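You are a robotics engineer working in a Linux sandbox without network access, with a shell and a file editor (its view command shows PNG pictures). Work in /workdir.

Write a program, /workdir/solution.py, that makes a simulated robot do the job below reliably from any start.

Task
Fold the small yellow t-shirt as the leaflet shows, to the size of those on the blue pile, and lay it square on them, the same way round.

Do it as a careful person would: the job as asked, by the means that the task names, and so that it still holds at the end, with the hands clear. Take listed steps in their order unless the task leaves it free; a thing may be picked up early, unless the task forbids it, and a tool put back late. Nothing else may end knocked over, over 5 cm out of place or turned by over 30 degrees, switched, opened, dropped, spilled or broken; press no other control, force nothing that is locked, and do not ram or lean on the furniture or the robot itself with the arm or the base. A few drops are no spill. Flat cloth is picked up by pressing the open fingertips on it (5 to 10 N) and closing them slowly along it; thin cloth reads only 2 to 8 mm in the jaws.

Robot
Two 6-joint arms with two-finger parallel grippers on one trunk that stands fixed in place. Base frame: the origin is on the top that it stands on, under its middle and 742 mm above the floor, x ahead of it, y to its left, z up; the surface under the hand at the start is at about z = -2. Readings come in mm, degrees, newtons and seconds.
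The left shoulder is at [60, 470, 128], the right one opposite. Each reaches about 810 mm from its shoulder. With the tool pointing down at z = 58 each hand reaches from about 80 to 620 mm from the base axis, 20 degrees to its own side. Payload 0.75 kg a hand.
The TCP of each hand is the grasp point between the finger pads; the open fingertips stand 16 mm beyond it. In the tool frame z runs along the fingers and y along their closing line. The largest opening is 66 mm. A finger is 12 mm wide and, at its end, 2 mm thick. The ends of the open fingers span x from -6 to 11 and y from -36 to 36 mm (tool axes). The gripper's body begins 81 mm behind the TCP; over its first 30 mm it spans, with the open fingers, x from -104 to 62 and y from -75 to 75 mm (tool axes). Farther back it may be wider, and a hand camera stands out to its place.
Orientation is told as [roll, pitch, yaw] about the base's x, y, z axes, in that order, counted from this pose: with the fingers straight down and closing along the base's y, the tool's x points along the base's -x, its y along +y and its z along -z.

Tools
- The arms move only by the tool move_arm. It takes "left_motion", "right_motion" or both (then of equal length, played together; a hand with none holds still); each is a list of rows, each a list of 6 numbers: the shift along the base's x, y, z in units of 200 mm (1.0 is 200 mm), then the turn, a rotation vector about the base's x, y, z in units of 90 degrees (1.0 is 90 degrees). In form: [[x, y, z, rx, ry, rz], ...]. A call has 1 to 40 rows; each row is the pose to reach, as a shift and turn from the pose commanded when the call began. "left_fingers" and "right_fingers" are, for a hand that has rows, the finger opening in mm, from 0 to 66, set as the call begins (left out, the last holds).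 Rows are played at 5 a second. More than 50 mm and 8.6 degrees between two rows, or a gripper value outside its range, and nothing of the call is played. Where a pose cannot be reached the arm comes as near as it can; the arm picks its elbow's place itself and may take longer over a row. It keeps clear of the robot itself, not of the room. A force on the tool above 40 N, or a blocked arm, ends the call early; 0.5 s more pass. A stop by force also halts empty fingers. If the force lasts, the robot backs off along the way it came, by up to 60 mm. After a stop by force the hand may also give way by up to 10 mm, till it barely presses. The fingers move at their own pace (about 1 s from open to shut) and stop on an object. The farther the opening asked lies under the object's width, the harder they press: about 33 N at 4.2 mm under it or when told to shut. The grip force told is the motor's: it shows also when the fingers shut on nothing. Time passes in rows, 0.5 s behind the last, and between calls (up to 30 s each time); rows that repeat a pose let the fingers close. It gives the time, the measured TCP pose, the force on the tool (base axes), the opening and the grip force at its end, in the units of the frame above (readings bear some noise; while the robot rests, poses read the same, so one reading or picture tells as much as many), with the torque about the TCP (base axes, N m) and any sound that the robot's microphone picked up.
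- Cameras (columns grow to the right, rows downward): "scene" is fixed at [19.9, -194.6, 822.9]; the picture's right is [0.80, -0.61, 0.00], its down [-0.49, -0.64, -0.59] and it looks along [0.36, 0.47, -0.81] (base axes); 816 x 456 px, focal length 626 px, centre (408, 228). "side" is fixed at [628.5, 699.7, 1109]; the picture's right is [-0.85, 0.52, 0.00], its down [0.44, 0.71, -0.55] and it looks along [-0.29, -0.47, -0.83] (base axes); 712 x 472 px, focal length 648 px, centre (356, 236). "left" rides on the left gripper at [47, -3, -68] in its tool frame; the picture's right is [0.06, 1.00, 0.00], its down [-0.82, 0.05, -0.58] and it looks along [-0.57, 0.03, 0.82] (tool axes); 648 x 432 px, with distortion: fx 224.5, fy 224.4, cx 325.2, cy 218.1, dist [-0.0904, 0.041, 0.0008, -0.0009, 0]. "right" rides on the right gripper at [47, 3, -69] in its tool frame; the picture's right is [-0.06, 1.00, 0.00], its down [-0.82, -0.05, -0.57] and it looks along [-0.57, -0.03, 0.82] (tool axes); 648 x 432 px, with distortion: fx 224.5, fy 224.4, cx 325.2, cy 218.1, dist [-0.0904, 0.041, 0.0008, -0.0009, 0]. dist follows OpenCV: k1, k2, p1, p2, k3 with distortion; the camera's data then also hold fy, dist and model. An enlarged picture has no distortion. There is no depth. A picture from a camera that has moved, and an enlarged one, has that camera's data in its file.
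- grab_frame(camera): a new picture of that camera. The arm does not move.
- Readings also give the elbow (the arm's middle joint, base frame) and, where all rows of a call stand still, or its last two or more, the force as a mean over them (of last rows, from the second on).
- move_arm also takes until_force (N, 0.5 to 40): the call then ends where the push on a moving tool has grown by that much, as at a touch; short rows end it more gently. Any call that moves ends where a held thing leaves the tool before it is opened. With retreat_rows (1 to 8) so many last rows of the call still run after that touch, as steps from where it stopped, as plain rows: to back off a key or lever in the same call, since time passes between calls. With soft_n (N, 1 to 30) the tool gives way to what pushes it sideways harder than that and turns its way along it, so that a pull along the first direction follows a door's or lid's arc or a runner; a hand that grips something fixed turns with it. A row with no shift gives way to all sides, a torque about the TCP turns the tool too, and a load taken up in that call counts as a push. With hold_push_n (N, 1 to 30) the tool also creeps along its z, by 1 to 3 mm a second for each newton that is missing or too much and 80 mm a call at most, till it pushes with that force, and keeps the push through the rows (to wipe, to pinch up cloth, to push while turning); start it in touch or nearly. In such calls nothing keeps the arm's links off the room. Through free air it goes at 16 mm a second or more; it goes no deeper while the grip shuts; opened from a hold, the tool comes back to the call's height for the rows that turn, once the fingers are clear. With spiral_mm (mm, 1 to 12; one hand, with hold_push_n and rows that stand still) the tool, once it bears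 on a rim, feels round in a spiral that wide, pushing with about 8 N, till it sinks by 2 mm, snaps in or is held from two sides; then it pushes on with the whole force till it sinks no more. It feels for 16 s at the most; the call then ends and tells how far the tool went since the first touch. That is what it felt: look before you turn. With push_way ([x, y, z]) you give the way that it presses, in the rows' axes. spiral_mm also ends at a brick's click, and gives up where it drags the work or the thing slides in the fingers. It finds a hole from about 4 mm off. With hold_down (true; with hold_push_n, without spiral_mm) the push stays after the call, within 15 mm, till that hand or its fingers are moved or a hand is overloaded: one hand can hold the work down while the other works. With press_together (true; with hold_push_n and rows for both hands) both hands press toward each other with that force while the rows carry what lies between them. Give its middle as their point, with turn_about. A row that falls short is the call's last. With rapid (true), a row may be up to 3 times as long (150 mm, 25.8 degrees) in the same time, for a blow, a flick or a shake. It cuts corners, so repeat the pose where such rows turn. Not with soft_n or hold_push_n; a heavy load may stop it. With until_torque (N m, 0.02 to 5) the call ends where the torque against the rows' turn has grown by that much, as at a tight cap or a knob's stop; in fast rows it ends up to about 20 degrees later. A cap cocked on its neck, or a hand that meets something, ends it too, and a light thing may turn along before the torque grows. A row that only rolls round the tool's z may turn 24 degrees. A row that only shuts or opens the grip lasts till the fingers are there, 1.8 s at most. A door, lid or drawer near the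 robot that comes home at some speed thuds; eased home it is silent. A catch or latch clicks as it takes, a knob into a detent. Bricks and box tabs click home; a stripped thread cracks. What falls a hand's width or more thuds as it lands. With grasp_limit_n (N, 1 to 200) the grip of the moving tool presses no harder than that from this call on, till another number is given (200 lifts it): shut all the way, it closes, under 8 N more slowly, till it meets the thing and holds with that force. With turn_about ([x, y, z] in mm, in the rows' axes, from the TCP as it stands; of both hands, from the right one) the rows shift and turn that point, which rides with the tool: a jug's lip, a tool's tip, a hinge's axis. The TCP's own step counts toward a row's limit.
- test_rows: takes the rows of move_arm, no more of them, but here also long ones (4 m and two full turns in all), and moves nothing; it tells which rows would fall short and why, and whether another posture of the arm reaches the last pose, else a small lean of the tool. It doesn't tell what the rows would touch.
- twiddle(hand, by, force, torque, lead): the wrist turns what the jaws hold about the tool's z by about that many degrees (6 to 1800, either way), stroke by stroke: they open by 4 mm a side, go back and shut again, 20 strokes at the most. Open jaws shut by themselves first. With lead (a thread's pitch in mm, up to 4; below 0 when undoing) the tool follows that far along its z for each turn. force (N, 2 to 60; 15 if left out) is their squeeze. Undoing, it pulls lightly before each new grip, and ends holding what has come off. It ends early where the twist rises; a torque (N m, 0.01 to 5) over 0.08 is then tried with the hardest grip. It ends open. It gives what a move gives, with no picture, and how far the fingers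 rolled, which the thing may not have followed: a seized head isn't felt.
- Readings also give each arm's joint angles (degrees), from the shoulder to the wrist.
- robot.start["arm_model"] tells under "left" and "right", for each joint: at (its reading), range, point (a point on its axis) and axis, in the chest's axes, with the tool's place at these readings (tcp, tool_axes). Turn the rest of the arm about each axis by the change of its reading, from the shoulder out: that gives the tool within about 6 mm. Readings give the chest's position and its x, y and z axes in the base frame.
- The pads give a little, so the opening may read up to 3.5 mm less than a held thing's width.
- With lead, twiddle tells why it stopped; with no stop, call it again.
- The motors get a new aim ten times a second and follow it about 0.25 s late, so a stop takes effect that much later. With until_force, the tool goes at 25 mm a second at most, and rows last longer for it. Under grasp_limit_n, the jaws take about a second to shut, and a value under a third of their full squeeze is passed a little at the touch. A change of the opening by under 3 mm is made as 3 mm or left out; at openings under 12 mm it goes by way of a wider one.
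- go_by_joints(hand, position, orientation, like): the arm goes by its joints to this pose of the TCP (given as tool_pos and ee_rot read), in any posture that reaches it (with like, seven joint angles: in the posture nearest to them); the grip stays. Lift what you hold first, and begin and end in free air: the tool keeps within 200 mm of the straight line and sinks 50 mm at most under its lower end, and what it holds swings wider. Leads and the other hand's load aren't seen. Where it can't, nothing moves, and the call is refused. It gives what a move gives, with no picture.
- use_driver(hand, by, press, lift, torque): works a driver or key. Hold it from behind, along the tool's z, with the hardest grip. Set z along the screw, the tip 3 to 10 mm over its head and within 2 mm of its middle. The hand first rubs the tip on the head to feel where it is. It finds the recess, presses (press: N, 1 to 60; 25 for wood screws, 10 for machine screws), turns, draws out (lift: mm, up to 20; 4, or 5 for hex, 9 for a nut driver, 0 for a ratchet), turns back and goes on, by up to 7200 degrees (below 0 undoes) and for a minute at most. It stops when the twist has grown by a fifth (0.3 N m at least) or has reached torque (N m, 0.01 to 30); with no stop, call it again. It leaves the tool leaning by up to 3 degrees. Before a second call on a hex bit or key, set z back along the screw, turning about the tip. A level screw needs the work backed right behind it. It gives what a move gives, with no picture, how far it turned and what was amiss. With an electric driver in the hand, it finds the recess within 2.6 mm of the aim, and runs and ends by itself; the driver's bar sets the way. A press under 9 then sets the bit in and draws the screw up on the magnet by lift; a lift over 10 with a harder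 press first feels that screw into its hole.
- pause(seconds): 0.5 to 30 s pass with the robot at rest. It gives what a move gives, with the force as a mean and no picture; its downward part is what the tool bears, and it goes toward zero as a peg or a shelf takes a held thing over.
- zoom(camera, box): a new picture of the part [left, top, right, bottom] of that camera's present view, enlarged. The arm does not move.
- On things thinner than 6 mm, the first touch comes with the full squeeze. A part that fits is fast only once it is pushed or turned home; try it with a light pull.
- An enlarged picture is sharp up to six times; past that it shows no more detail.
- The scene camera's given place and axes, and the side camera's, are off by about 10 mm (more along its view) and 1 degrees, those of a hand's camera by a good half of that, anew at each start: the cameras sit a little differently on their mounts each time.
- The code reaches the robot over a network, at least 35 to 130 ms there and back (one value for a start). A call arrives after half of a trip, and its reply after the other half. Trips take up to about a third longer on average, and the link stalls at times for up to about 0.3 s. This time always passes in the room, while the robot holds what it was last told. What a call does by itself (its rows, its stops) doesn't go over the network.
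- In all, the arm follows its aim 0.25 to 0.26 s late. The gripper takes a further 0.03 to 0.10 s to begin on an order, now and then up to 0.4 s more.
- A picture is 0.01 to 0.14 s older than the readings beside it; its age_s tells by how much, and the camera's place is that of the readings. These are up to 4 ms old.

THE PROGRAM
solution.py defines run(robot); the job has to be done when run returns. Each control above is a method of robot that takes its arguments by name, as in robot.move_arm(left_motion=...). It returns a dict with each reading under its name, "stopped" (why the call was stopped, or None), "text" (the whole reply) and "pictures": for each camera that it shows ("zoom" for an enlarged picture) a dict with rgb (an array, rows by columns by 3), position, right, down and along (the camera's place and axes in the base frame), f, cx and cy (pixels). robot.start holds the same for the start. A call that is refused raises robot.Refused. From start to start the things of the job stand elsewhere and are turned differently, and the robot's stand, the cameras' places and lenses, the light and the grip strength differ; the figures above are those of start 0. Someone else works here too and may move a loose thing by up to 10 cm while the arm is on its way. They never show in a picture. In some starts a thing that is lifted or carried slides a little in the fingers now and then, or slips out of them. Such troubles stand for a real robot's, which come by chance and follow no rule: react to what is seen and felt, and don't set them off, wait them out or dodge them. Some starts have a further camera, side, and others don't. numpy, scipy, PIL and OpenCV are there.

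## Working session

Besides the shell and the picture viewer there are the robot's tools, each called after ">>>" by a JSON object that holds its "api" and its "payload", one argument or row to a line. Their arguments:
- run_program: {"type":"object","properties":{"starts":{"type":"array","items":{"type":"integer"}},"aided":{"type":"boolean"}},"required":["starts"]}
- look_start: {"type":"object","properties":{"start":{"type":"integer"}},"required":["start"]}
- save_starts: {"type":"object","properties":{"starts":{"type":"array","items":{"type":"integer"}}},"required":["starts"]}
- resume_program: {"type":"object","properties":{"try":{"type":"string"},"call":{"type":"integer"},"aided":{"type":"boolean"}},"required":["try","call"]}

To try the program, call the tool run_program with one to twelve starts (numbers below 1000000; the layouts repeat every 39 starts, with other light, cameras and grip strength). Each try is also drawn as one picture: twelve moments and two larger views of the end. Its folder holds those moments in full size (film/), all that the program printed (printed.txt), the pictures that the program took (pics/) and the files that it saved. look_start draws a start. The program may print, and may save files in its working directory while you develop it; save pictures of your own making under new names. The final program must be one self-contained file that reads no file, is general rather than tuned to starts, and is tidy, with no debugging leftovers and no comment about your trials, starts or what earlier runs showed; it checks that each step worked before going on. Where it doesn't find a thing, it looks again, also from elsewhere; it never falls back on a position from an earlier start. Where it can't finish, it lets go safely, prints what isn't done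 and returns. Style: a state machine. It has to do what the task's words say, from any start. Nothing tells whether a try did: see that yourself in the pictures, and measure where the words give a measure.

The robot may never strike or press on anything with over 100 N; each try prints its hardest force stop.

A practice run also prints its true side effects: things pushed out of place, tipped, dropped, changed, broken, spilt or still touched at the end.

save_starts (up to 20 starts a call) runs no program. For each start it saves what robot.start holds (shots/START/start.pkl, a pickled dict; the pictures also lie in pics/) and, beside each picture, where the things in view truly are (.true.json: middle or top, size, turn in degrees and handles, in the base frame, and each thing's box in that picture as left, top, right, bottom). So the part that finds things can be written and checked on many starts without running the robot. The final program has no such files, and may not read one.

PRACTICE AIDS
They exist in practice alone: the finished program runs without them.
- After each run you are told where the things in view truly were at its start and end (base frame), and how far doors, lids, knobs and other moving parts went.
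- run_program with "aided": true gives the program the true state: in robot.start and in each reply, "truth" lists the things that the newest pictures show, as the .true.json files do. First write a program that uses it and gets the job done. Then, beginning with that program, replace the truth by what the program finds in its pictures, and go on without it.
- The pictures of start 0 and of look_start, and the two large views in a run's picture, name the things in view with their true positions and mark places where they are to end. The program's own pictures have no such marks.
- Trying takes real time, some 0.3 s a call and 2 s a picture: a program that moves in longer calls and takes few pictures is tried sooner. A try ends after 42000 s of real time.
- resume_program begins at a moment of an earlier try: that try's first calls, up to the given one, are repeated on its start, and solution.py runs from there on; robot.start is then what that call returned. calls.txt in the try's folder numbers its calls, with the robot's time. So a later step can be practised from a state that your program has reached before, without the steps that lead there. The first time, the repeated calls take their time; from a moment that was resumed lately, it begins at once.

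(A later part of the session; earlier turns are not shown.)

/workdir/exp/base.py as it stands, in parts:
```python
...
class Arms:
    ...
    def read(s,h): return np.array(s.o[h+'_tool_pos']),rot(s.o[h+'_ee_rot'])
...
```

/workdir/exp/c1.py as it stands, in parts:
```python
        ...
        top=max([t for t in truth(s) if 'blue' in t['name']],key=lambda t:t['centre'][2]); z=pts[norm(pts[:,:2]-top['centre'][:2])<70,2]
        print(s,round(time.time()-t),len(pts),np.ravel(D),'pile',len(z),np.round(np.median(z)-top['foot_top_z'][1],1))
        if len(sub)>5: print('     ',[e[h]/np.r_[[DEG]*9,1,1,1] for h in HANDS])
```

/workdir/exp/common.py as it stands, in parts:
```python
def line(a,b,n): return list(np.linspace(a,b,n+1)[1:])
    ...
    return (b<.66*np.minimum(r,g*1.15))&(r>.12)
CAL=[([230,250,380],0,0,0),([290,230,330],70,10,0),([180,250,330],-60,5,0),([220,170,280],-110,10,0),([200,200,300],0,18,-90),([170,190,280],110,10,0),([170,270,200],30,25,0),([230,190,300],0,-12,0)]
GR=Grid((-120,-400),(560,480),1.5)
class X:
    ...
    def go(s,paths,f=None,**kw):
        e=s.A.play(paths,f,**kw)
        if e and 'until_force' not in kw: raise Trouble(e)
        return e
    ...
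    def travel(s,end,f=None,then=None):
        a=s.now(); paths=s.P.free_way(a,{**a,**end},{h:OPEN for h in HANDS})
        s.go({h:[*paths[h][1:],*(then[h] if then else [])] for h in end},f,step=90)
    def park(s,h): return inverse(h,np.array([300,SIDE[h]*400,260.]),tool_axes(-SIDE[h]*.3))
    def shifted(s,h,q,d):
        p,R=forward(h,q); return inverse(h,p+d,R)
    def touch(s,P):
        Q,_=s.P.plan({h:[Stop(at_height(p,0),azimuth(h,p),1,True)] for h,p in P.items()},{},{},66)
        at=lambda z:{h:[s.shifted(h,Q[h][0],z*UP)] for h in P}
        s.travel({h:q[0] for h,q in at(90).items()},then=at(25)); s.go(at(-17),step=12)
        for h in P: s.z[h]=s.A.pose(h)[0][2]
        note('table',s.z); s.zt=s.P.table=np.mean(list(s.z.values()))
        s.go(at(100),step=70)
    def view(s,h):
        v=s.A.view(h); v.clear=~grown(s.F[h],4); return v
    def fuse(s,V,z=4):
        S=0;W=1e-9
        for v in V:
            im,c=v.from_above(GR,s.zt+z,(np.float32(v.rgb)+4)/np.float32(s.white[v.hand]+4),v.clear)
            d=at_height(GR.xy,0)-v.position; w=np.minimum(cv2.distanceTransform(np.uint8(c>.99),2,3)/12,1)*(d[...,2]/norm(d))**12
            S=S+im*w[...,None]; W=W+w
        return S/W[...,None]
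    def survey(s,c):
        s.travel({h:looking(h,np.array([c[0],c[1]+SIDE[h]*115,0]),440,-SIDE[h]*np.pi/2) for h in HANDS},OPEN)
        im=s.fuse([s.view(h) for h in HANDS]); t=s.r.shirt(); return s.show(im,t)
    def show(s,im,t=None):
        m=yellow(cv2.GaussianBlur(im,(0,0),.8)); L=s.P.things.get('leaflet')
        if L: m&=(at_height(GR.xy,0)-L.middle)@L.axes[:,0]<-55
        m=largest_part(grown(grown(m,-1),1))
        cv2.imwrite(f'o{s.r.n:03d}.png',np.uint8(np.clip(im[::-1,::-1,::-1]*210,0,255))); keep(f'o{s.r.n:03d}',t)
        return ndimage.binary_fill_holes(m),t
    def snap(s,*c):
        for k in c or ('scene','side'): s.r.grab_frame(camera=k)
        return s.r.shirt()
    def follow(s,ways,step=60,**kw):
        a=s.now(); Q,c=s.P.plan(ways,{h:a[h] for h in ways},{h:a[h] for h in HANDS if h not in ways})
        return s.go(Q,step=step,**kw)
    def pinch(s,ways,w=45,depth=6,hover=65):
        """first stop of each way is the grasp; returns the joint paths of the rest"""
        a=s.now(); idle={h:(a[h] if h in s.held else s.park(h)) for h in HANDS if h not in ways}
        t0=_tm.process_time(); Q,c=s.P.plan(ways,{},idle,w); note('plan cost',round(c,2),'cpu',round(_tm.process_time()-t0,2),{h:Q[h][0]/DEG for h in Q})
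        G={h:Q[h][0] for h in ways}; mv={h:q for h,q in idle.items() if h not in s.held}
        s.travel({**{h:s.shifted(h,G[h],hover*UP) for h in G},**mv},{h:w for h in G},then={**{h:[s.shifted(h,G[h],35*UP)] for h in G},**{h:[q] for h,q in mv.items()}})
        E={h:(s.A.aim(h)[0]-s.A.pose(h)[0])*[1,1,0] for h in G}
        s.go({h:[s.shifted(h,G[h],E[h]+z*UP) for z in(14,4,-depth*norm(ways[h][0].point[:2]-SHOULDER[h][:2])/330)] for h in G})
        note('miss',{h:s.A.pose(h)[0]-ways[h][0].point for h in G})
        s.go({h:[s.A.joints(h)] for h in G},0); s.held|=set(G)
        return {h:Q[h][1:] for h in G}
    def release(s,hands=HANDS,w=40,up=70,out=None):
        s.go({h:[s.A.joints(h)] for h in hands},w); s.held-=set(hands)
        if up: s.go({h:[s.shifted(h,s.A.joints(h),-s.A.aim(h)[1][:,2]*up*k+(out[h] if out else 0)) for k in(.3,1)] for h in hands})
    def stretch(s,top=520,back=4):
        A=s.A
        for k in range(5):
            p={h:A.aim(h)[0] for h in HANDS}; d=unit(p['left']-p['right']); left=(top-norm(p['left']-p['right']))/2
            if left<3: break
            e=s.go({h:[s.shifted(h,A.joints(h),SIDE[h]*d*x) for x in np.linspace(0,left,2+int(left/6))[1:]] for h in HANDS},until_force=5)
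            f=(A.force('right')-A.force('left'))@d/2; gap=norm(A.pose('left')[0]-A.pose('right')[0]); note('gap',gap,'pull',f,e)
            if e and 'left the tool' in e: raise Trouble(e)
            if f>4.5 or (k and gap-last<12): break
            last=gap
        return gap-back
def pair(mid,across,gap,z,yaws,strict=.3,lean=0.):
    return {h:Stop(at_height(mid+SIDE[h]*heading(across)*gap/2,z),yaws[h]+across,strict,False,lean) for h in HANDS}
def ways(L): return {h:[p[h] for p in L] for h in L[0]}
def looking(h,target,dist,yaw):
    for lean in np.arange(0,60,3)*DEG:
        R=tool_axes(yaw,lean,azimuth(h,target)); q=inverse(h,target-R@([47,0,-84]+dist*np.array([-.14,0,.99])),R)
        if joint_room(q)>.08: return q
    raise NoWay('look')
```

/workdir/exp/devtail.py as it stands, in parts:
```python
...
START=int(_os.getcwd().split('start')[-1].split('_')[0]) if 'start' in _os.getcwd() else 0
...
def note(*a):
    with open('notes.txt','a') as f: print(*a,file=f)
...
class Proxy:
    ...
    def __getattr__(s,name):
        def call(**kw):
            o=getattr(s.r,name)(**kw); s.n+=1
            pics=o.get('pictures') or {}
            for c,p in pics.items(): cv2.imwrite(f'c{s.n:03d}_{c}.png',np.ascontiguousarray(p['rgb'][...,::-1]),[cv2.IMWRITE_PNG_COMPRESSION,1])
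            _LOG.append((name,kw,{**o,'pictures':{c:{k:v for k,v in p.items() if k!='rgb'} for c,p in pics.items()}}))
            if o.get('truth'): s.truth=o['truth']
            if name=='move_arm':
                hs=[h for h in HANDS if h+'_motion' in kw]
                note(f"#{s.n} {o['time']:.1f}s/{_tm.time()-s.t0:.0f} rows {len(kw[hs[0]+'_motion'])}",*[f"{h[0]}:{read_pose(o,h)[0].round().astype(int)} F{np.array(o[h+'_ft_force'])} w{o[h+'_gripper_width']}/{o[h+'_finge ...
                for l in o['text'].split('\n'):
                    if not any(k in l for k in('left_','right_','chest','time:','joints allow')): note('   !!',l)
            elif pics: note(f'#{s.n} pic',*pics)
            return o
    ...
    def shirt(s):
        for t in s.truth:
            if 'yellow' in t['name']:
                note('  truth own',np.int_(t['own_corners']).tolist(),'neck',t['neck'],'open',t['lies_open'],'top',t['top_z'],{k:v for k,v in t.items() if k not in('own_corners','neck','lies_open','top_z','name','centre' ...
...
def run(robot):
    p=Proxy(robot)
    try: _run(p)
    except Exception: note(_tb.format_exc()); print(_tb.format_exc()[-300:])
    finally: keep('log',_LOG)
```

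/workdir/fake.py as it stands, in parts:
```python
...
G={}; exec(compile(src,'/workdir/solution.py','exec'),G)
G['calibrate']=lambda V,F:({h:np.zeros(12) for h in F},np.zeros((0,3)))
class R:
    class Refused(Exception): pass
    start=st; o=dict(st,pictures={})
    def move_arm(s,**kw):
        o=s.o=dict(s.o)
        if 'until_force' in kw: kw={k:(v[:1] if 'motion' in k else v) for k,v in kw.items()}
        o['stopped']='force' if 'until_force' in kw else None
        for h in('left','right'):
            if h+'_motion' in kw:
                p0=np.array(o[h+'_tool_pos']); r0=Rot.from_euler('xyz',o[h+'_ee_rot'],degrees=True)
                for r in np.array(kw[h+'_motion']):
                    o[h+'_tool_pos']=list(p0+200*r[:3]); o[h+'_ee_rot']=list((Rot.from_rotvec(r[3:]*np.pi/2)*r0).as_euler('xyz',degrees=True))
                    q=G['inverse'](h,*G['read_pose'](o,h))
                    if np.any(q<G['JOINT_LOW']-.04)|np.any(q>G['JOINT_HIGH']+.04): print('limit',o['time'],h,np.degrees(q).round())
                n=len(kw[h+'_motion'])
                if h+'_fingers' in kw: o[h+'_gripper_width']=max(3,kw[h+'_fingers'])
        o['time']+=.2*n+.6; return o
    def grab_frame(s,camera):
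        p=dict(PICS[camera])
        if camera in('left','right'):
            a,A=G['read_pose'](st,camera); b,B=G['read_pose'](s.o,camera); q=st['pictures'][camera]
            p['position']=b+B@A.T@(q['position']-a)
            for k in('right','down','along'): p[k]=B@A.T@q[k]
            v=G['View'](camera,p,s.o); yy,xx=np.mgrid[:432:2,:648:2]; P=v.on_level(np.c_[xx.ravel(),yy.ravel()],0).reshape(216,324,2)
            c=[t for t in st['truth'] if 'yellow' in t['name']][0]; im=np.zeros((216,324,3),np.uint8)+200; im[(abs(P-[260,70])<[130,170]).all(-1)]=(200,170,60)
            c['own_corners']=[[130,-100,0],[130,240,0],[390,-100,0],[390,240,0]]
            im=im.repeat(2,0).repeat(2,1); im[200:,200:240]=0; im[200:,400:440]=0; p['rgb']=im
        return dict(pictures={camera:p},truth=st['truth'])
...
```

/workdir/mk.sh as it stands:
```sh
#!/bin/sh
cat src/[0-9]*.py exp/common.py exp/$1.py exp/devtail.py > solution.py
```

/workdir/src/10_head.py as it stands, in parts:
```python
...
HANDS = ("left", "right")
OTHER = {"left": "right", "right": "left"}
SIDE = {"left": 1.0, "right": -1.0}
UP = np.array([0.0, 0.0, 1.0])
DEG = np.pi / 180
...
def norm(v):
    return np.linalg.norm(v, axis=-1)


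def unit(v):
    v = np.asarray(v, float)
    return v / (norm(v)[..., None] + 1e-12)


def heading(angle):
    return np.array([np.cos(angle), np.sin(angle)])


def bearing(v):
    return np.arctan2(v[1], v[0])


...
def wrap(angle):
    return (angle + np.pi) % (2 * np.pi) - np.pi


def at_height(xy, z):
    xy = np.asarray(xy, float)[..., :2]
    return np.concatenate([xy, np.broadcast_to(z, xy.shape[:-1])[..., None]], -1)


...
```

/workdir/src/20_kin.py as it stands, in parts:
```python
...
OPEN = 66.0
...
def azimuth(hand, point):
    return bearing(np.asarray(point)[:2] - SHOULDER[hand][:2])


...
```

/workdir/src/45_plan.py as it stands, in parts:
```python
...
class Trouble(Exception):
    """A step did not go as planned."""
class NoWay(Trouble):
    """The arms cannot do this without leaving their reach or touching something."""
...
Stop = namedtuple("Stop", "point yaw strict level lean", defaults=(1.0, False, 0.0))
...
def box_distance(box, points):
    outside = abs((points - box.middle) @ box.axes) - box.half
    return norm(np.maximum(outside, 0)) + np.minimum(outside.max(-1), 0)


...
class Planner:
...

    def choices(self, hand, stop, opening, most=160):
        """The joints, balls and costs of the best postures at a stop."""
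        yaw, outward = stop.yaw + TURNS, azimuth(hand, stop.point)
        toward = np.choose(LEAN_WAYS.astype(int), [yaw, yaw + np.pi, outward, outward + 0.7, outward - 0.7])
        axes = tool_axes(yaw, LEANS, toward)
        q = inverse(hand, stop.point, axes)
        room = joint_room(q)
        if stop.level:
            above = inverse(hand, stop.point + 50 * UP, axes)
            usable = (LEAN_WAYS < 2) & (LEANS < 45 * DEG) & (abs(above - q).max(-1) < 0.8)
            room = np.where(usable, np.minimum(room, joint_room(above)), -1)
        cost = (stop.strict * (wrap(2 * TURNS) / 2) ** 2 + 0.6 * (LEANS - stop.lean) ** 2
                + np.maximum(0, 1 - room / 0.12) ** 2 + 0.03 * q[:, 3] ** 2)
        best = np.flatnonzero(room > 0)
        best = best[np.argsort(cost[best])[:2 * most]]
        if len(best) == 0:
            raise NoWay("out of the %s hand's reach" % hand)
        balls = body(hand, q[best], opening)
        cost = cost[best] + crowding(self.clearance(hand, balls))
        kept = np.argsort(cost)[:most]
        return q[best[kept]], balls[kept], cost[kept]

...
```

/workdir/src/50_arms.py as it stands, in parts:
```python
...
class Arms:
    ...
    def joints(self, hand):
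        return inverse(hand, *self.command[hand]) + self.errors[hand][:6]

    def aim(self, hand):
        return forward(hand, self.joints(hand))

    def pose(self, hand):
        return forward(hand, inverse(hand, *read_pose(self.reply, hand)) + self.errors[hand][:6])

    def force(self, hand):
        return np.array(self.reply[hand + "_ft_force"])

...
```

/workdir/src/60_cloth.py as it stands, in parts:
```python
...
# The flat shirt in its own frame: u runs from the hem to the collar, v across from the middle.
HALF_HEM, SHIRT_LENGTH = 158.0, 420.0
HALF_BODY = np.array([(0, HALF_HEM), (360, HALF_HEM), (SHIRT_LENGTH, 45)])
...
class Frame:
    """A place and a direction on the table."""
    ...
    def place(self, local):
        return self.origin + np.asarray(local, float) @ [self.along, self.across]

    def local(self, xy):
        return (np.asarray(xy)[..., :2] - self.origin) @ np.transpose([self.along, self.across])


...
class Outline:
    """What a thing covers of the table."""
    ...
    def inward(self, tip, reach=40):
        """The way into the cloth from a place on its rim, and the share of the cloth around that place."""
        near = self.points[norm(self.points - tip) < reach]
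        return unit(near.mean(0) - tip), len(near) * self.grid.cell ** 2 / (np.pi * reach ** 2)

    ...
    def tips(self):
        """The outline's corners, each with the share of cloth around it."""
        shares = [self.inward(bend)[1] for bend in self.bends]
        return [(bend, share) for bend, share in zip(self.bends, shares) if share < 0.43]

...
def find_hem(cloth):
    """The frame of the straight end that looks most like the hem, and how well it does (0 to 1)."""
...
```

```bash
cd /workdir && sed -i 's/HALF_HEM, SHIRT_LENGTH = 158.0, 420.0/HALF_HEM, SHIRT_LENGTH = 157.0, 420.0/' src/60_cloth.py && python3 - <<'EOF'
s=open('exp/common.py').read()
s=s.replace("([180,250,330],-60,5,0)","([185,235,330],-60,3,0)").replace("([170,270,200],30,25,0)","([200,190,200],30,20,0)")
a=s.index("        s.travel({h:q[0] for h,q in at(90)"); b=s.index("        for h in P: s.z[h]=")
s=s[:a]+'''        s.travel({h:q[0] for h,q in at(90).items()},then=at(30)); Z={h:5. for h in P}; todo=set(P)
        while todo:
            s.go({h:at(Z[h])[h] for h in todo},step=12)
            for h in list(todo):
                if (s.A.force(h)[2]>8) or Z[h]<-30: todo.remove(h)
                Z[h]-=5
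'''+s[b:]
a=s.index("        note('miss'"); b=s.index("        return {h:Q[h][1:]")
s=s[:a]+'''        for _ in range(2):
            soft=[h for h in G if s.A.force(h)[2]<5 and depth>0]
            if soft: s.go({h:[s.shifted(h,s.A.joints(h),-4*UP)] for h in soft})
        note('miss',{h:s.A.pose(h)[0]-ways[h][0].point for h in G})
        s.go({h:[s.shifted(h,s.A.joints(h),-.2*(i+1)*UP) for i in range(4)] for h in G},0); s.held|=set(G)
'''+s[b:]
a=s.index("    def stretch("); b=s.index("def pair(")
s=s[:a]+'''    def widen(s,d,**kw):
        A=s.A; u=unit(A.aim('left')[0]-A.aim('right')[0])
        e=s.go({h:[s.shifted(h,A.joints(h),SIDE[h]*u*x/2) for x in np.linspace(0,d,2+int(abs(d)/20))[1:]] for h in HANDS},**kw)
        if e and 'left the tool' in e: raise Trouble(e)
        return (A.force('right')-A.force('left'))@u/2
    def gap(s): return norm(s.A.pose('left')[0]-s.A.pose('right')[0])
    def stretch(s,top=510):
        for k in range(7):
            f=s.widen(14); note('gap',s.gap(),'pull',f)
            if f>4.5 or s.gap()>top-15: break
            if f<3: s.widen(top-s.gap(),until_force=6)
        return s.gap()-6
    def settle(s,hands,goal=None):
        goal=goal or {h:s.A.aim(h)[0] for h in hands}; E={h:goal[h]-s.A.pose(h)[0] for h in hands}
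        s.go({h:[s.shifted(h,s.A.joints(h),E[h]*[1,1,.5])] for h in hands}); note('settle',E,{h:goal[h]-s.A.pose(h)[0] for h in hands})
'''+s[b:]
open('exp/common.py','w').write(s)
s=open('exp/devtail.py').read()
s=s.replace("o['stopped'] or '')","(o['stopped'] or '')[:70])").replace("'joints allow'","'joints allow','stopped in'").replace("print(_tb.format_exc()[-300:])","print(_tb.format_exc()[-90:])")
open('exp/devtail.py','w').write(s)
EOF
cat > exp/e4.py <<'EOF'

STARTS=[487, 513, 559, 596, 660, 681, 703, 753, 806, 847, 880, 929]
def run(robot):
    x=X(robot); A=x.A; K=STARTS.index(START) if START in STARTS else 0
    pc=np.array(x.pile['centre'][:2]); yc=min(pc[1]+320,130); L=x.P.things['leaflet']
    far=min(490,min(np.arange(300,600,5)[np.argmax(box_distance(L,at_height(np.c_[np.arange(300,600,5),[y]*60],0))<22) or -1] for y in(yc-160,yc,yc+160)))
    note('yc',yc,'far',far,'K',K); C=np.array([far-200,yc]); ac=np.pi/2
    x.touch({'left':np.array([390.,330]),'right':np.array([400.,-400])})
    def look():
        m,t=x.survey(C); return Outline(GR,m)
    def down(h,g,yaw,strict=1.,dz=0): return Stop(at_height(g,x.z[h]+dz),yaw,strict,True)
    def string_out(c,tip):
        inw=c.inward(tip)[0]; g=tip+16*inw; yaw=bearing(inw); h='left' if g[1]>-60 else 'right'
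        a=np.array([240.,-60 if h=='left' else 190]); d=np.array([0,SIDE[h]])
        pts=[at_height(g,70)]+line(at_height(g,70),at_height(a,530),7)+line(at_height(a,530),at_height(a+d*400,60),9)
        x.go(x.pinch({h:[down(h,g,yaw,.5)]+[Stop(p,yaw,.05) for p in pts]},40),step=70); x.release([h],up=0); return a
    def lay(gap,x1,depth,yaws,drag=30):
        x0=max(x1-(depth-20+drag),75)
        P=[(x0,depth+40)]+list(np.linspace((x0+10,depth-10),(x1-25,22),10))+[(x1,x.zt+8)]
        x.follow(ways([pair(np.array([px,yc]),ac,gap,z,yaws,.1 if z>150 else 1) for px,z in P]),step=60); x.release()
    def lift(G,yaws,W,depth,gap=None):
        for o in np.argsort([-G[0][1],-G[1][1]]):
            g=dict(zip(HANDS,(G[o],G[1-o]))); v=g['left']-g['right']; a0=bearing(v); mid=(G[0]+G[1])/2; Y=dict(zip(HANDS,(yaws[o]-a0,yaws[1-o]-a0)))
            gp=gap or norm(v)-W
            Lw=[{h:down(h,g[h],Y[h]+a0) for h in HANDS},pair(mid,a0,gp,70,Y)]
            Lw+=[pair(mid+([130,yc]-mid)*f,a0+wrap(ac-a0)*f,gp,70+(depth-20)*f,Y,.1) for f in np.linspace(0,1,7)[1:]]
            try: Q=x.pinch(ways(Lw),W); break
            except NoWay as e: note(e)
        else: raise NoWay('lift')
        x.go(Q,step=70); return Y
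    tail=None; last=None; lays=0; flat=None
    for rnd in range(7):
      try:
        c=look(); fr,like=find_hem(c); tips=c.tips(); T=np.array([t for t,_ in tips]); D=norm(T[:,None]-T)
        note('ROUND',rnd,'area',int(c.area),'like',round(like,2),'diam',D.max().round())
        if like>.8 and c.area>85000:
            ln=fr.local(c.rim)[:,0].max(); note('length',ln)
            if ln>405 or (lays>=2 and ln>380): flat=fr; break
            lays+=1; G=[];Y=[]
            for s in(1,-1):
                iu,iv,cl,W=[(9,14,0,30),(10,10,-s*np.pi/4,34),(6,10,np.pi/2,28)][K%3]
                G.append(fr.place((iu,s*(HALF_HEM-iv)))); Y.append(fr.angle-cl)
            Y=lift(G,Y,W,410,norm(G[0]-G[1])-(W if K%3<2 else 10)-14); gap=x.stretch(310); x.snap('side'); lay(gap,far-8,405,Y); last=None; continue
        if last is not None:
            for i,j in itertools.permutations(range(len(T)),2):
                if norm(T[i]-last[0])<70 and norm(T[j]-last[1])<70: D[i,j]=D[j,i]=0
        if D.max()>410:
            i,j=np.unravel_index(D.argmax(),D.shape); I=[c.inward(T[n])[0] for n in(i,j)]
            Y=lift([T[i]+16*I[0],T[j]+16*I[1]],[bearing(v) for v in I],40,330); gap=x.stretch(); lay(gap,min(far-30,400),300,Y); last=[A.pose(h)[0][:2] for h in HANDS]; tail=np.array([0,yc])
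        else:
            tip=T[np.argmax(norm(T-c.points.mean(0)))] if tail is None else T[np.argmin(norm(T-tail))]
            a=string_out(c,tip); tail=a+[0,np.sign(a[1]-50)*300]; last=None
      except Trouble as e:
        note('TROUBLE',e); x.release(up=0); tail=None; last=None
    if flat is None: return
    fr=flat; F=92.; W=(26,38)[K//4%2]; mode=K%4
    def arc(h,a,b,yaw,z1=14,top=None,n=6):
        H=top or .38*norm(b-a)
        return [down(h,a,yaw)]+[Stop(at_height(a+(b-a)*(f-.07*np.sin(2*np.pi*f)),x.z[h]+z1*f+H*np.sin(np.pi*f)**.9*(f<1)),yaw,1) for f in np.linspace(0,1,n+1)[1:]]
    def fold(Wy,W,step=35):
        x.go(x.pinch(Wy,W),step=step); x.settle(list(Wy)); x.release(list(Wy),24)
    def cuff(c,s):
        R=fr.local(c.rim)*[1,s]; R=R[(R[:,0]>190)&(R[:,0]<390)&(R[:,1]>0)]; d=heading(115*DEG); e=R[R@d>(R@d).max()-14]; return (e.mean(0)-12*d)*[1,s]
    sd={h:np.sign(fr.across[1])*SIDE[h] for h in HANDS}
    # pull the sleeves out
    Wy={h:[down(h,fr.place(cuff(c,s)),fr.angle+s*25*DEG),Stop(at_height(fr.place(cuff(c,s)+[0,5*s]),30),fr.angle+s*25*DEG),Stop(at_height(fr.place((268,192*s)),22),fr.angle+s*25*DEG)] for h,s in sd.items()}
    x.go(x.pinch(Wy,30)); x.stretch(440); x.widen(-12); x.release(w=30); c=look(); fr=find_hem(c)[0]
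    def sleeve(h,s):
        a=cuff(c,s); return arc(h,fr.place(a),fr.place((a[0]+4,2*F*s-a[1]+s*W/2)),fr.angle+s*20*DEG)
    def corner(h,s):
        a=np.array([20,s*(HALF_HEM-10)]); return arc(h,fr.place(a),fr.place((a[0],2*F*s-a[1]+s*W/2)),fr.angle)
    if mode==3:
        fold({h:corner(h,s) for h,s in sd.items()},W); look()
        for h,s in sd.items(): fold({h:sleeve(h,s)},W)
    else:
      for h,s in sd.items():
        if mode==0:
            for a,b in((h,OTHER[h]),(OTHER[h],h)):
                try: fold({a:corner(a,s),b:sleeve(b,s)},W); break
                except NoWay as e: note(e)
            else: fold({h:sleeve(h,s)},W); fold({h:corner(h,s)},W)
        else:
            for i,f in enumerate((sleeve,corner) if mode==1 else (corner,sleeve)):
                fold({h:f(h,s)},W)
                if i==0 and h=='left': look()
    c=look(); R=fr.local(c.rim); top=R[:,0].max(); e=R[(R[:,0]>15)&(R[:,0]<40),1]; m=R[(R[:,0]>200)&(R[:,0]<340),1]; vm=(np.median(m[m>0])+np.median(m[m<0]))/2; note('strip',top,e.min(),e.max(),m.min(),m.max())
    ve=(e.min()+e.max())/2; hw=np.ptp(e)/2-25; cl=K//2%2; u0=(14,10)[cl]
    fold({h:arc(h,fr.place((u0,ve+s*hw)),fr.place((2*(top-226)-u0-cl*15-8,vm+s*(hw-(0 if cl else 12)))),fr.angle+cl*np.pi/2,z1=24,n=10) for h,s in sd.items()},30)
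    c=look(); R=fr.local(c.rim); top=R[:,0].max(); bot=np.percentile(R[:,0],8); m=R[(R[:,0]>bot+20)&(R[:,0]<top-70),1]; vm=(np.median(m[m>0])+np.median(m[m<0]))/2; note('packet',bot,top,m.min(),m.max()); x.snap()
    pf=Frame(pc,x.pile['yaw']*DEG+np.pi/2); pz=x.pile['foot_top_z'][1]; byfold=K in(0,3,5,6,9,10)
    if byfold: u0=bot+10; cl=np.pi/2; hw=62; dep=top-u0-15; ue=-114+22; dr=-1
    else: u0=top-75; cl=0; hw=66; dep=u0-bot; ue=-114+dep; dr=1
    Y={h:fr.angle+cl for h in HANDS}; g={h:fr.place((u0,vm+sd[h]*hw)) for h in HANDS}; a0=bearing(g['left']-g['right']); Y={h:Y[h]-a0 for h in HANDS}; mid=fr.place((u0,vm)); gp=2*hw-(0 if byfold else 26); a1=pf.angle+np.pi/2
    m1=fr.place((u0-dr*dep*.8,vm)); m2=pf.place((ue-dr*(dep+25),0)); H=pz+dep+45
    Lw=[{h:down(h,g[h],Y[h]+a0,dz=6) for h in HANDS}]+[pair(mid+(m1-mid)*f,a0,gp,25+(H-25)*f,Y) for f in(.1,.4,.7,1)]+[pair(m1+(m2-m1)*f,a0+wrap(a1-a0)*f,gp,H,Y) for f in np.linspace(0,1,7)[1:]]
    Lw+=[pair(pf.place((u,0)),a1,gp,z,Y) for u,z in[*np.linspace((ue-dr*(dep+15),pz+dep),(ue-dr*15,pz+28),6),(ue,pz+12)]]
    Q=x.pinch(ways(Lw),36); x.go({h:q[:10] for h,q in Q.items()}); x.snap(); x.go({h:q[10:] for h,q in Q.items()},step=30); x.settle(HANDS); x.release(w=30)
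    x.P.things.pop('pile'); x.travel({'left':x.park('left'),'right':looking('right',at_height(pc,pz),330,azimuth('right',pc))},OPEN); x.show(x.fuse([x.view('right')],55),robot.shirt()); x.snap()
EOF
python3 - <<'EOF'
s=open('/workdir/fake.py').read()
a=s.index("im[(abs(P-[260,70])"); b=s.index("            c['own_corners']")
s=s[:a]+"""im[shape(P,s.closes)]=(200,170,60)
"""+s[b:]
s=s.replace("    start=st;","    closes=0; start=st;").replace("        o['time']+=","        s.closes+=kw.get('left_fingers',1)*kw.get('right_fingers',1)==0\n        o['time']+=")
s=s.replace("                n=len(kw","                z=G['read_pose'](o,h)[0][2]; o[h+'_ft_force']=[0,-6*G['SIDE'][h],12*(z<0)]\n                n=len(kw")
s=s.replace("class R:","""def shape(P,n):
    box=lambda c,h:(abs(P-c)<h).all(-1)
    if n==0: return box([240,70],[90,100])
    if n==1: return box([240,120],[40,220])
    if n==2: return box([250,70],[150,157])|box([380,70],[20,240])
    if n<=4: return box([270,70],[210,157])|box([200,70],[50,220])
    if n<=6: return box([270,70],[210,94])
    return box([175,70],[115,94])
class R:""")
open('/workdir/fake.py','w').write(s)
EOF
./mk.sh e4; for s in 487 513 596; do python3 fake.py $s; cat /tmp/f_start$s/notes.txt | grep -v "^#\|truth\|miss\|settle" | cut -c1-160 | tail -22; done
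```

```text
, where)
ValueError: zero-size array to reduction operation minimum which has no identity

plan cost 0.1 cpu 0.07 {'left': array([-78.8,   9.6, 125.9,   0. ,  44.6, -78.5]), 'right': array([83. , 31.4, 95.1,  0. , 53.6, 83.4])}
gap 256.0 pull 5.999999999999975
ROUND 3 area 143698 like 0.99 diam 521.0
length 420.7565747786159
plan cost 0.39 cpu 0.03 {'left': array([-48.6,   9.3, 126.1,   0. ,  44.5, -23.1]), 'right': array([61.2, 46. , 75.1,  3.1, 86.8,  5.7])}
gap 397.9999999999998 pull 5.9997815098908305
out of the right hand's reach
out of the right hand's reach
plan cost 0.01 cpu 0.03 {'left': array([-48.6,   9.3, 126.1,   0. ,  44.5, -28.1])}
plan cost 0.01 cpu 0.02 {'left': array([-32.3,  42.7,  74.4,   0. ,  62.9, 148.2])}
plan cost 0.32 cpu 0.06 {'right': array([  48. ,   56.5,   50.7,   -9.6,   68.5, -113.3]), 'left': array([-69.4,  65.8,  33.8, -15.5,  67. ,  50.5])}
Traceback (most recent call last):
  File "/workdir/solution.py", line 916, in run
    try: _run(p)
         ~~~~^^^
  File "/workdir/solution.py", line 870, in run
    c=look(); R=fr.local(c.rim); top=R[:,0].max(); e=R[(R[:,0]>15)&(R[:,0]<40),1]; m=R[(R[:,0]>200)&(R[:,0]<340),1]; vm=(np.median(m[m>0])+np.median(m[m<0]))/2;
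                                                                                                                                                                
ValueError: zero-size array to reduction operation minimum which has no identity

, where)
ValueError: zero-size array to reduction operation minimum which has no identity

length 299.1481197909695
plan cost 0.13 cpu 0.08 {'left': array([ -78.3,    9. ,  126.5,    0. ,   44.5, -123. ]), 'right': array([ 82.7,  30.2,  95.8,   0. ,  54. , 143. ])}
gap 260.0 pull 5.999999999999976
ROUND 3 area 142942 like 0.99 diam 519.0
length 417.9473623458585
plan cost 1.11 cpu 0.03 {'left': array([-48.6,   9.3, 126.1,   0. ,  44.5, -23.2]), 'right': array([ 64.9,  57.7,  59.4,  -3.4, 106.9,  -4.4])}
gap 397.99999999999983 pull 5.999878305410102
plan cost 0.01 cpu 0.03 {'left': array([-48.6,   9.3, 126.1,   0. ,  44.5, 151.8])}
plan cost 0.0 cpu 0.02 {'left': array([-32.4,  42.4,  74.9,   0. ,  62.7, 148. ])}
plan cost 0.4 cpu 0.03 {'right': array([ 67.7,  56.9,  60.8,  -8.5, 105.5, -10.9])}
plan cost 0.07 cpu 0.02 {'right': array([  47.5,   54.2,   54.2,   -8.2,   65.1, -129.1])}
Traceback (most recent call last):
  File "/workdir/solution.py", line 916, in run
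    try: _run(p)
         ~~~~^^^
  File "/workdir/solution.py", line 870, in run
    c=look(); R=fr.local(c.rim); top=R[:,0].max(); e=R[(R[:,0]>15)&(R[:,0]<40),1]; m=R[(R[:,0]>200)&(R[:,0]<340),1]; vm=(np.median(m[m>0])+np.median(m[m<0]))/2;
                                                                                                                                                                
ValueError: zero-size array to reduction operation minimum which has no identity

table {'left': np.float64(-2.842170943040401e-14), 'right': np.float64(-4.999999999999972)}
ROUND 0 area 35734 like 0.0 diam 266.0
plan cost 0.22 cpu 0.04 {'left': array([-50.4,  31.4,  93.8,   0. ,  54.8, -98.7])}
ROUND 1 area 35041 like 0.0 diam 448.0
plan cost 0.16 cpu 0.08 {'left': array([-42.6,   7.2, 129.6,   0.4,  53.2,   1.6]), 'right': array([ 61.7,  36.7,  86.1,   0. ,  57.2, -72.4])}
gap 395.76312596498434 pull 5.999999999999984
ROUND 2 area 100293 like 0.99 diam 494.0
length 300.40219379325254
plan cost 0.1 cpu 0.08 {'left': array([-78.9,   9.5, 125.9,   0. ,  44.6, 101.5]), 'right': array([83. , 31.4, 95.1,  0. , 53.6, 83.4])}
gap 256.0000000000003 pull 5.999999999999975
ROUND 3 area 139770 like 0.79 diam 515.0
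plan cost 0.35 cpu 0.07 {'left': array([-81.8,  13.9, 121.2,  -7.5,  53.2, 148.1]), 'right': array([44.5, 62.6, 38.5,  0. , 78.9, 93.2])}
gap 457.6110840302739 pull 5.999999999999986
ROUND 4 area 139770 like 0.79 diam 515.0
plan cost 0.35 cpu 0.07 {'left': array([-81.8,  13.9, 121.2,  -7.5,  53.2, 148.1]), 'right': array([44.5, 62.6, 38.5,  0. , 78.9, 93.2])}
gap 457.611084030274 pull 5.999999999999986
ROUND 5 area 76880 like 0.0 diam 452.0
plan cost 0.27 cpu 0.08 {'left': array([-83.2,  23.3, 107.6,  -7.4,  57.2, -34. ]), 'right': array([ 57.8,  69. ,  30.9, -28.2,  75.2,  83.3])}
gap 397.1896842501304 pull 5.999999999999984
ROUND 6 area 76880 like 0.0 diam 452.0
plan cost 0.27 cpu 0.07 {'left': array([-83.2,  23.3, 107.6,  -7.4,  57.2, -34. ]), 'right': array([ 57.8,  69. ,  30.9, -28.2,  75.2,  83.3])}
gap 397.18968425013037 pull 5.999999999999984
```

```bash
cd /workdir && sed -i 's/if n<=6: return/if n<=8: return/' fake.py; for s in 513 681 703; do python3 fake.py $s; cat /tmp/f_start$s/notes.txt | grep -v "truth\|miss\|settle" | sed 's/F\[[^]]*\]//g' | cut -c1-160 | tail -24; done
```

```text
#112 133.8s/3 rows 1 l:[117 128  24]  w3/0 r:[116  13  24]  w3/0 
#113 134.6s/3 rows 1 l:[117 128  24]  w24.0/0 r:[116  13  24]  w24.0/0 
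#114 135.8s/3 rows 3 l:[117 128  94]  w24.0/0 r:[139 -21  81]  w24.0/0 
#115 137.8s/3 rows 7 l:[260 216 352]  w66.0/0 r:[237 -94 345]  w66.0/0 
#116 pic left
#117 pic right
packet 188.6790091378845 417.9473623458585 -94.47978140082238 96.75197693379192
#118 pic scene
#119 pic side
plan cost 0.34 cpu 0.18 {'left': array([-77.2,  21.3, 108.3,   0. ,  50.4, 103.1]), 'right': array([72.4, 40.6, 79.6, 23.3, 57.4, 90.5])}
#120 140.6s/3 rows 11 l:[136 136  41]  w36.0/0 r:[135   4  41]  w36.0/0 
#121 141.8s/3 rows 3 l:[136 136   0]  w36.0/0 r:[135   4  -3]  w36.0/0 
#122 143.2s/3 rows 4 l:[136 136  -1]  w3/0 r:[135   4  -4]  w3/0 
#123 148.0s/3 rows 21 l:[ 131 -164  240]  w3/0 r:[ 119 -270  240]  w3/0 
#124 pic scene
#125 pic side
#126 151.2s/3 rows 13 l:[ 309 -186   53]  w3/0 r:[ 297 -292   53]  w3/0 
#127 152.0s/3 rows 1 l:[ 309 -186   53]  w3/0 r:[ 297 -292   53]  w3/0 
#128 152.8s/3 rows 1 l:[ 309 -186   53]  w30.0/0 r:[ 297 -292   53]  w30.0/0 
#129 154.0s/3 rows 3 l:[ 295 -148  110]  w30.0/0 r:[ 309 -293  122]  w30.0/0 
#130 156.4s/3 rows 9 l:[300 400 260]  w66.0/0 r:[ 264 -233  284]  w66.0/0 
#131 pic right
#132 pic scene
#133 pic side
^
  File "/workdir/solution.py", line 784, in looking
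    raise NoWay('look')
NoWay: look

#119 pic scene
#120 pic side
plan cost 0.55 cpu 0.18 {'left': array([-53.9,  26.1, 101.7,  -8.3,  44.3,  41.3]), 'right': array([ 57.8,  37.6,  92.8,  47. ,  25.6, 108.6])}
#121 139.6s/3 rows 17 l:[279 132  41]  w36.0/0 r:[280   8  36]  w36.0/0 
#122 140.8s/3 rows 3 l:[279 132  -1]  w36.0/0 r:[280   8  -9]  w36.0/0 
#123 142.2s/3 rows 4 l:[279 132  -2]  w3/0 r:[280   8  -9]  w3/0 
#124 147.4s/3 rows 23 l:[ 227 -120  285]  w3/0 r:[ 271 -235  285]  w3/0 
#125 pic scene
#126 pic side
#127 151.4s/3 rows 17 l:[  12 -202   47]  w3/0 r:[  56 -318   47]  w3/0 
#128 152.2s/3 rows 1 l:[  12 -202   47]  w3/0 r:[  56 -318   47]  w3/0 
#129 153.0s/3 rows 1 l:[  12 -202   47]  w30.0/0 r:[  56 -318   47]  w30.0/0 
#130 154.2s/3 rows 3 l:[   0 -171  109]  w30.0/0 r:[  95 -303  104]  w30.0/0 
Traceback (most recent call last):
  File "/workdir/solution.py", line 916, in run
    try: _run(p)
         ~~~~^^^
  File "/workdir/solution.py", line 882, in run
    x.P.things.pop('pile'); x.travel({'left':x.park('left'),'right':looking('right',at_height(pc,pz),330,azimuth('right',pc))},OPEN); x.show(x.fuse([x.view('rig
                                                                    ~~~~~~~^^^^^^^^^^^^^^^^^^^^^^^^^^^^^^^^^^^^^^^^^^^^^^^^^^
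  File "/workdir/solution.py", line 784, in looking
    raise NoWay('look')
NoWay: look

^
  File "/workdir/solution.py", line 784, in looking
    raise NoWay('look')
NoWay: look

#119 pic scene
#120 pic side
plan cost 0.62 cpu 0.19 {'left': array([-53.7,  26.6, 101. ,  -8.6,  44.8,  43. ]), 'right': array([ 58.2,  37.1,  93.8,  46.9,  24.3, 110.1])}
#121 141.2s/3 rows 17 l:[281 130  41]  w36.0/0 r:[279   6  36]  w36.0/0 
#122 142.4s/3 rows 3 l:[281 130  -1]  w36.0/0 r:[279   6  -9]  w36.0/0 
#123 143.8s/3 rows 4 l:[281 130  -2]  w3/0 r:[279   6  -9]  w3/0 
#124 149.2s/3 rows 24 l:[ 241 -174  287]  w3/0 r:[ 250 -298  287]  w3/0 
#125 pic scene
#126 pic side
#127 153.4s/3 rows 18 l:[  11 -191   48]  w3/0 r:[  20 -314   48]  w3/0 
#128 154.2s/3 rows 1 l:[  11 -191   48]  w3/0 r:[  20 -314   48]  w3/0 
#129 155.0s/3 rows 1 l:[  11 -191   48]  w30.0/0 r:[  20 -314   48]  w30.0/0 
#130 156.2s/3 rows 3 l:[  13 -158  110]  w30.0/0 r:[ -24 -293   98]  w30.0/0 
Traceback (most recent call last):
  File "/workdir/solution.py", line 916, in run
    try: _run(p)
         ~~~~^^^
  File "/workdir/solution.py", line 882, in run
    x.P.things.pop('pile'); x.travel({'left':x.park('left'),'right':looking('right',at_height(pc,pz),330,azimuth('right',pc))},OPEN); x.show(x.fuse([x.view('rig
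                                                                    ~~~~~~~^^^^^^^^^^^^^^^^^^^^^^^^^^^^^^^^^^^^^^^^^^^^^^^^^^
  File "/workdir/solution.py", line 784, in looking
    raise NoWay('look')
NoWay: look
```

```bash
cd /workdir && sed -i 's/for lean in np.arange(0,60,3)\*DEG:/for lean in sorted(np.arange(-30,60,3)*DEG,key=abs):/' exp/common.py && ./mk.sh e4 && for s in 487 513 559 596 660 681 703 753 806 847 880 929; do echo $s; python3 fake.py $s | tail -3; grep -h "TROUBLE\|NoWay" /tmp/f_start$s/notes.txt; done
```

```text
487
    raise NoWay("out of the %s hand's reach" % hand)
NoWay: out of the left hand's reach

    raise NoWay("out of the %s hand's reach" % hand)
NoWay: out of the left hand's reach
513
559
596
660
    raise NoWay("no room for the hands")
NoWay: no room for the hands

    raise NoWay("no room for the hands")
NoWay: no room for the hands
681
703
753
    raise NoWay("no room for the hands")
NoWay: no room for the hands

    raise NoWay("no room for the hands")
NoWay: no room for the hands
806
847
880
    raise NoWay("no room for the hands")
NoWay: no room for the hands

    raise NoWay("no room for the hands")
NoWay: no room for the hands
929
    raise NoWay("no room for the hands")
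NoWay: no room for the hands

    raise NoWay("no room for the hands")
NoWay: no room for the hands
```

```bash
cd /workdir && for s in 487 660 753 880 929; do grep -A1 "in run$" /tmp/f_start$s/notes.txt | tail -1 | cut -c1-100; done; python3 - <<'EOF'
s=open('/workdir/src/45_plan.py').read()
print(s.count('most=160'))
EOF
sed -i 's/most=160/most=300/' src/45_plan.py; ./mk.sh e4; for s in 487 660 753 880 929; do python3 fake.py $s >/dev/null;  grep "plan cost\|^NoWay" /tmp/f_start$s/notes.txt | tail -1 | cut -c1-100; done
```

```text
    Q=x.pinch(ways(Lw),36); x.go({h:q[:10] for h,q in Q.items()}); x.snap(); x.go({h:q[10:] for h,q 
    else: fold({h:sleeve(h,s)},W); fold({h:corner(h,s)},W)
    x.go(x.pinch(Wy,30)); x.stretch(440); x.widen(-12); x.release(w=30); c=look(); fr=find_hem(c)[0]
    fold({h:f(h,s)},W)
    fold({h:corner(h,s) for h,s in sd.items()},W); look()
1
NoWay: out of the left hand's reach
NoWay: no room for the hands
NoWay: no room for the hands
NoWay: no room for the hands
NoWay: no room for the hands
```

```bash
cd /workdir && sed -i 's/most=300/most=220/' src/45_plan.py; ./mk.sh e4; python3 fake.py 513
```

```text
(no output)
```

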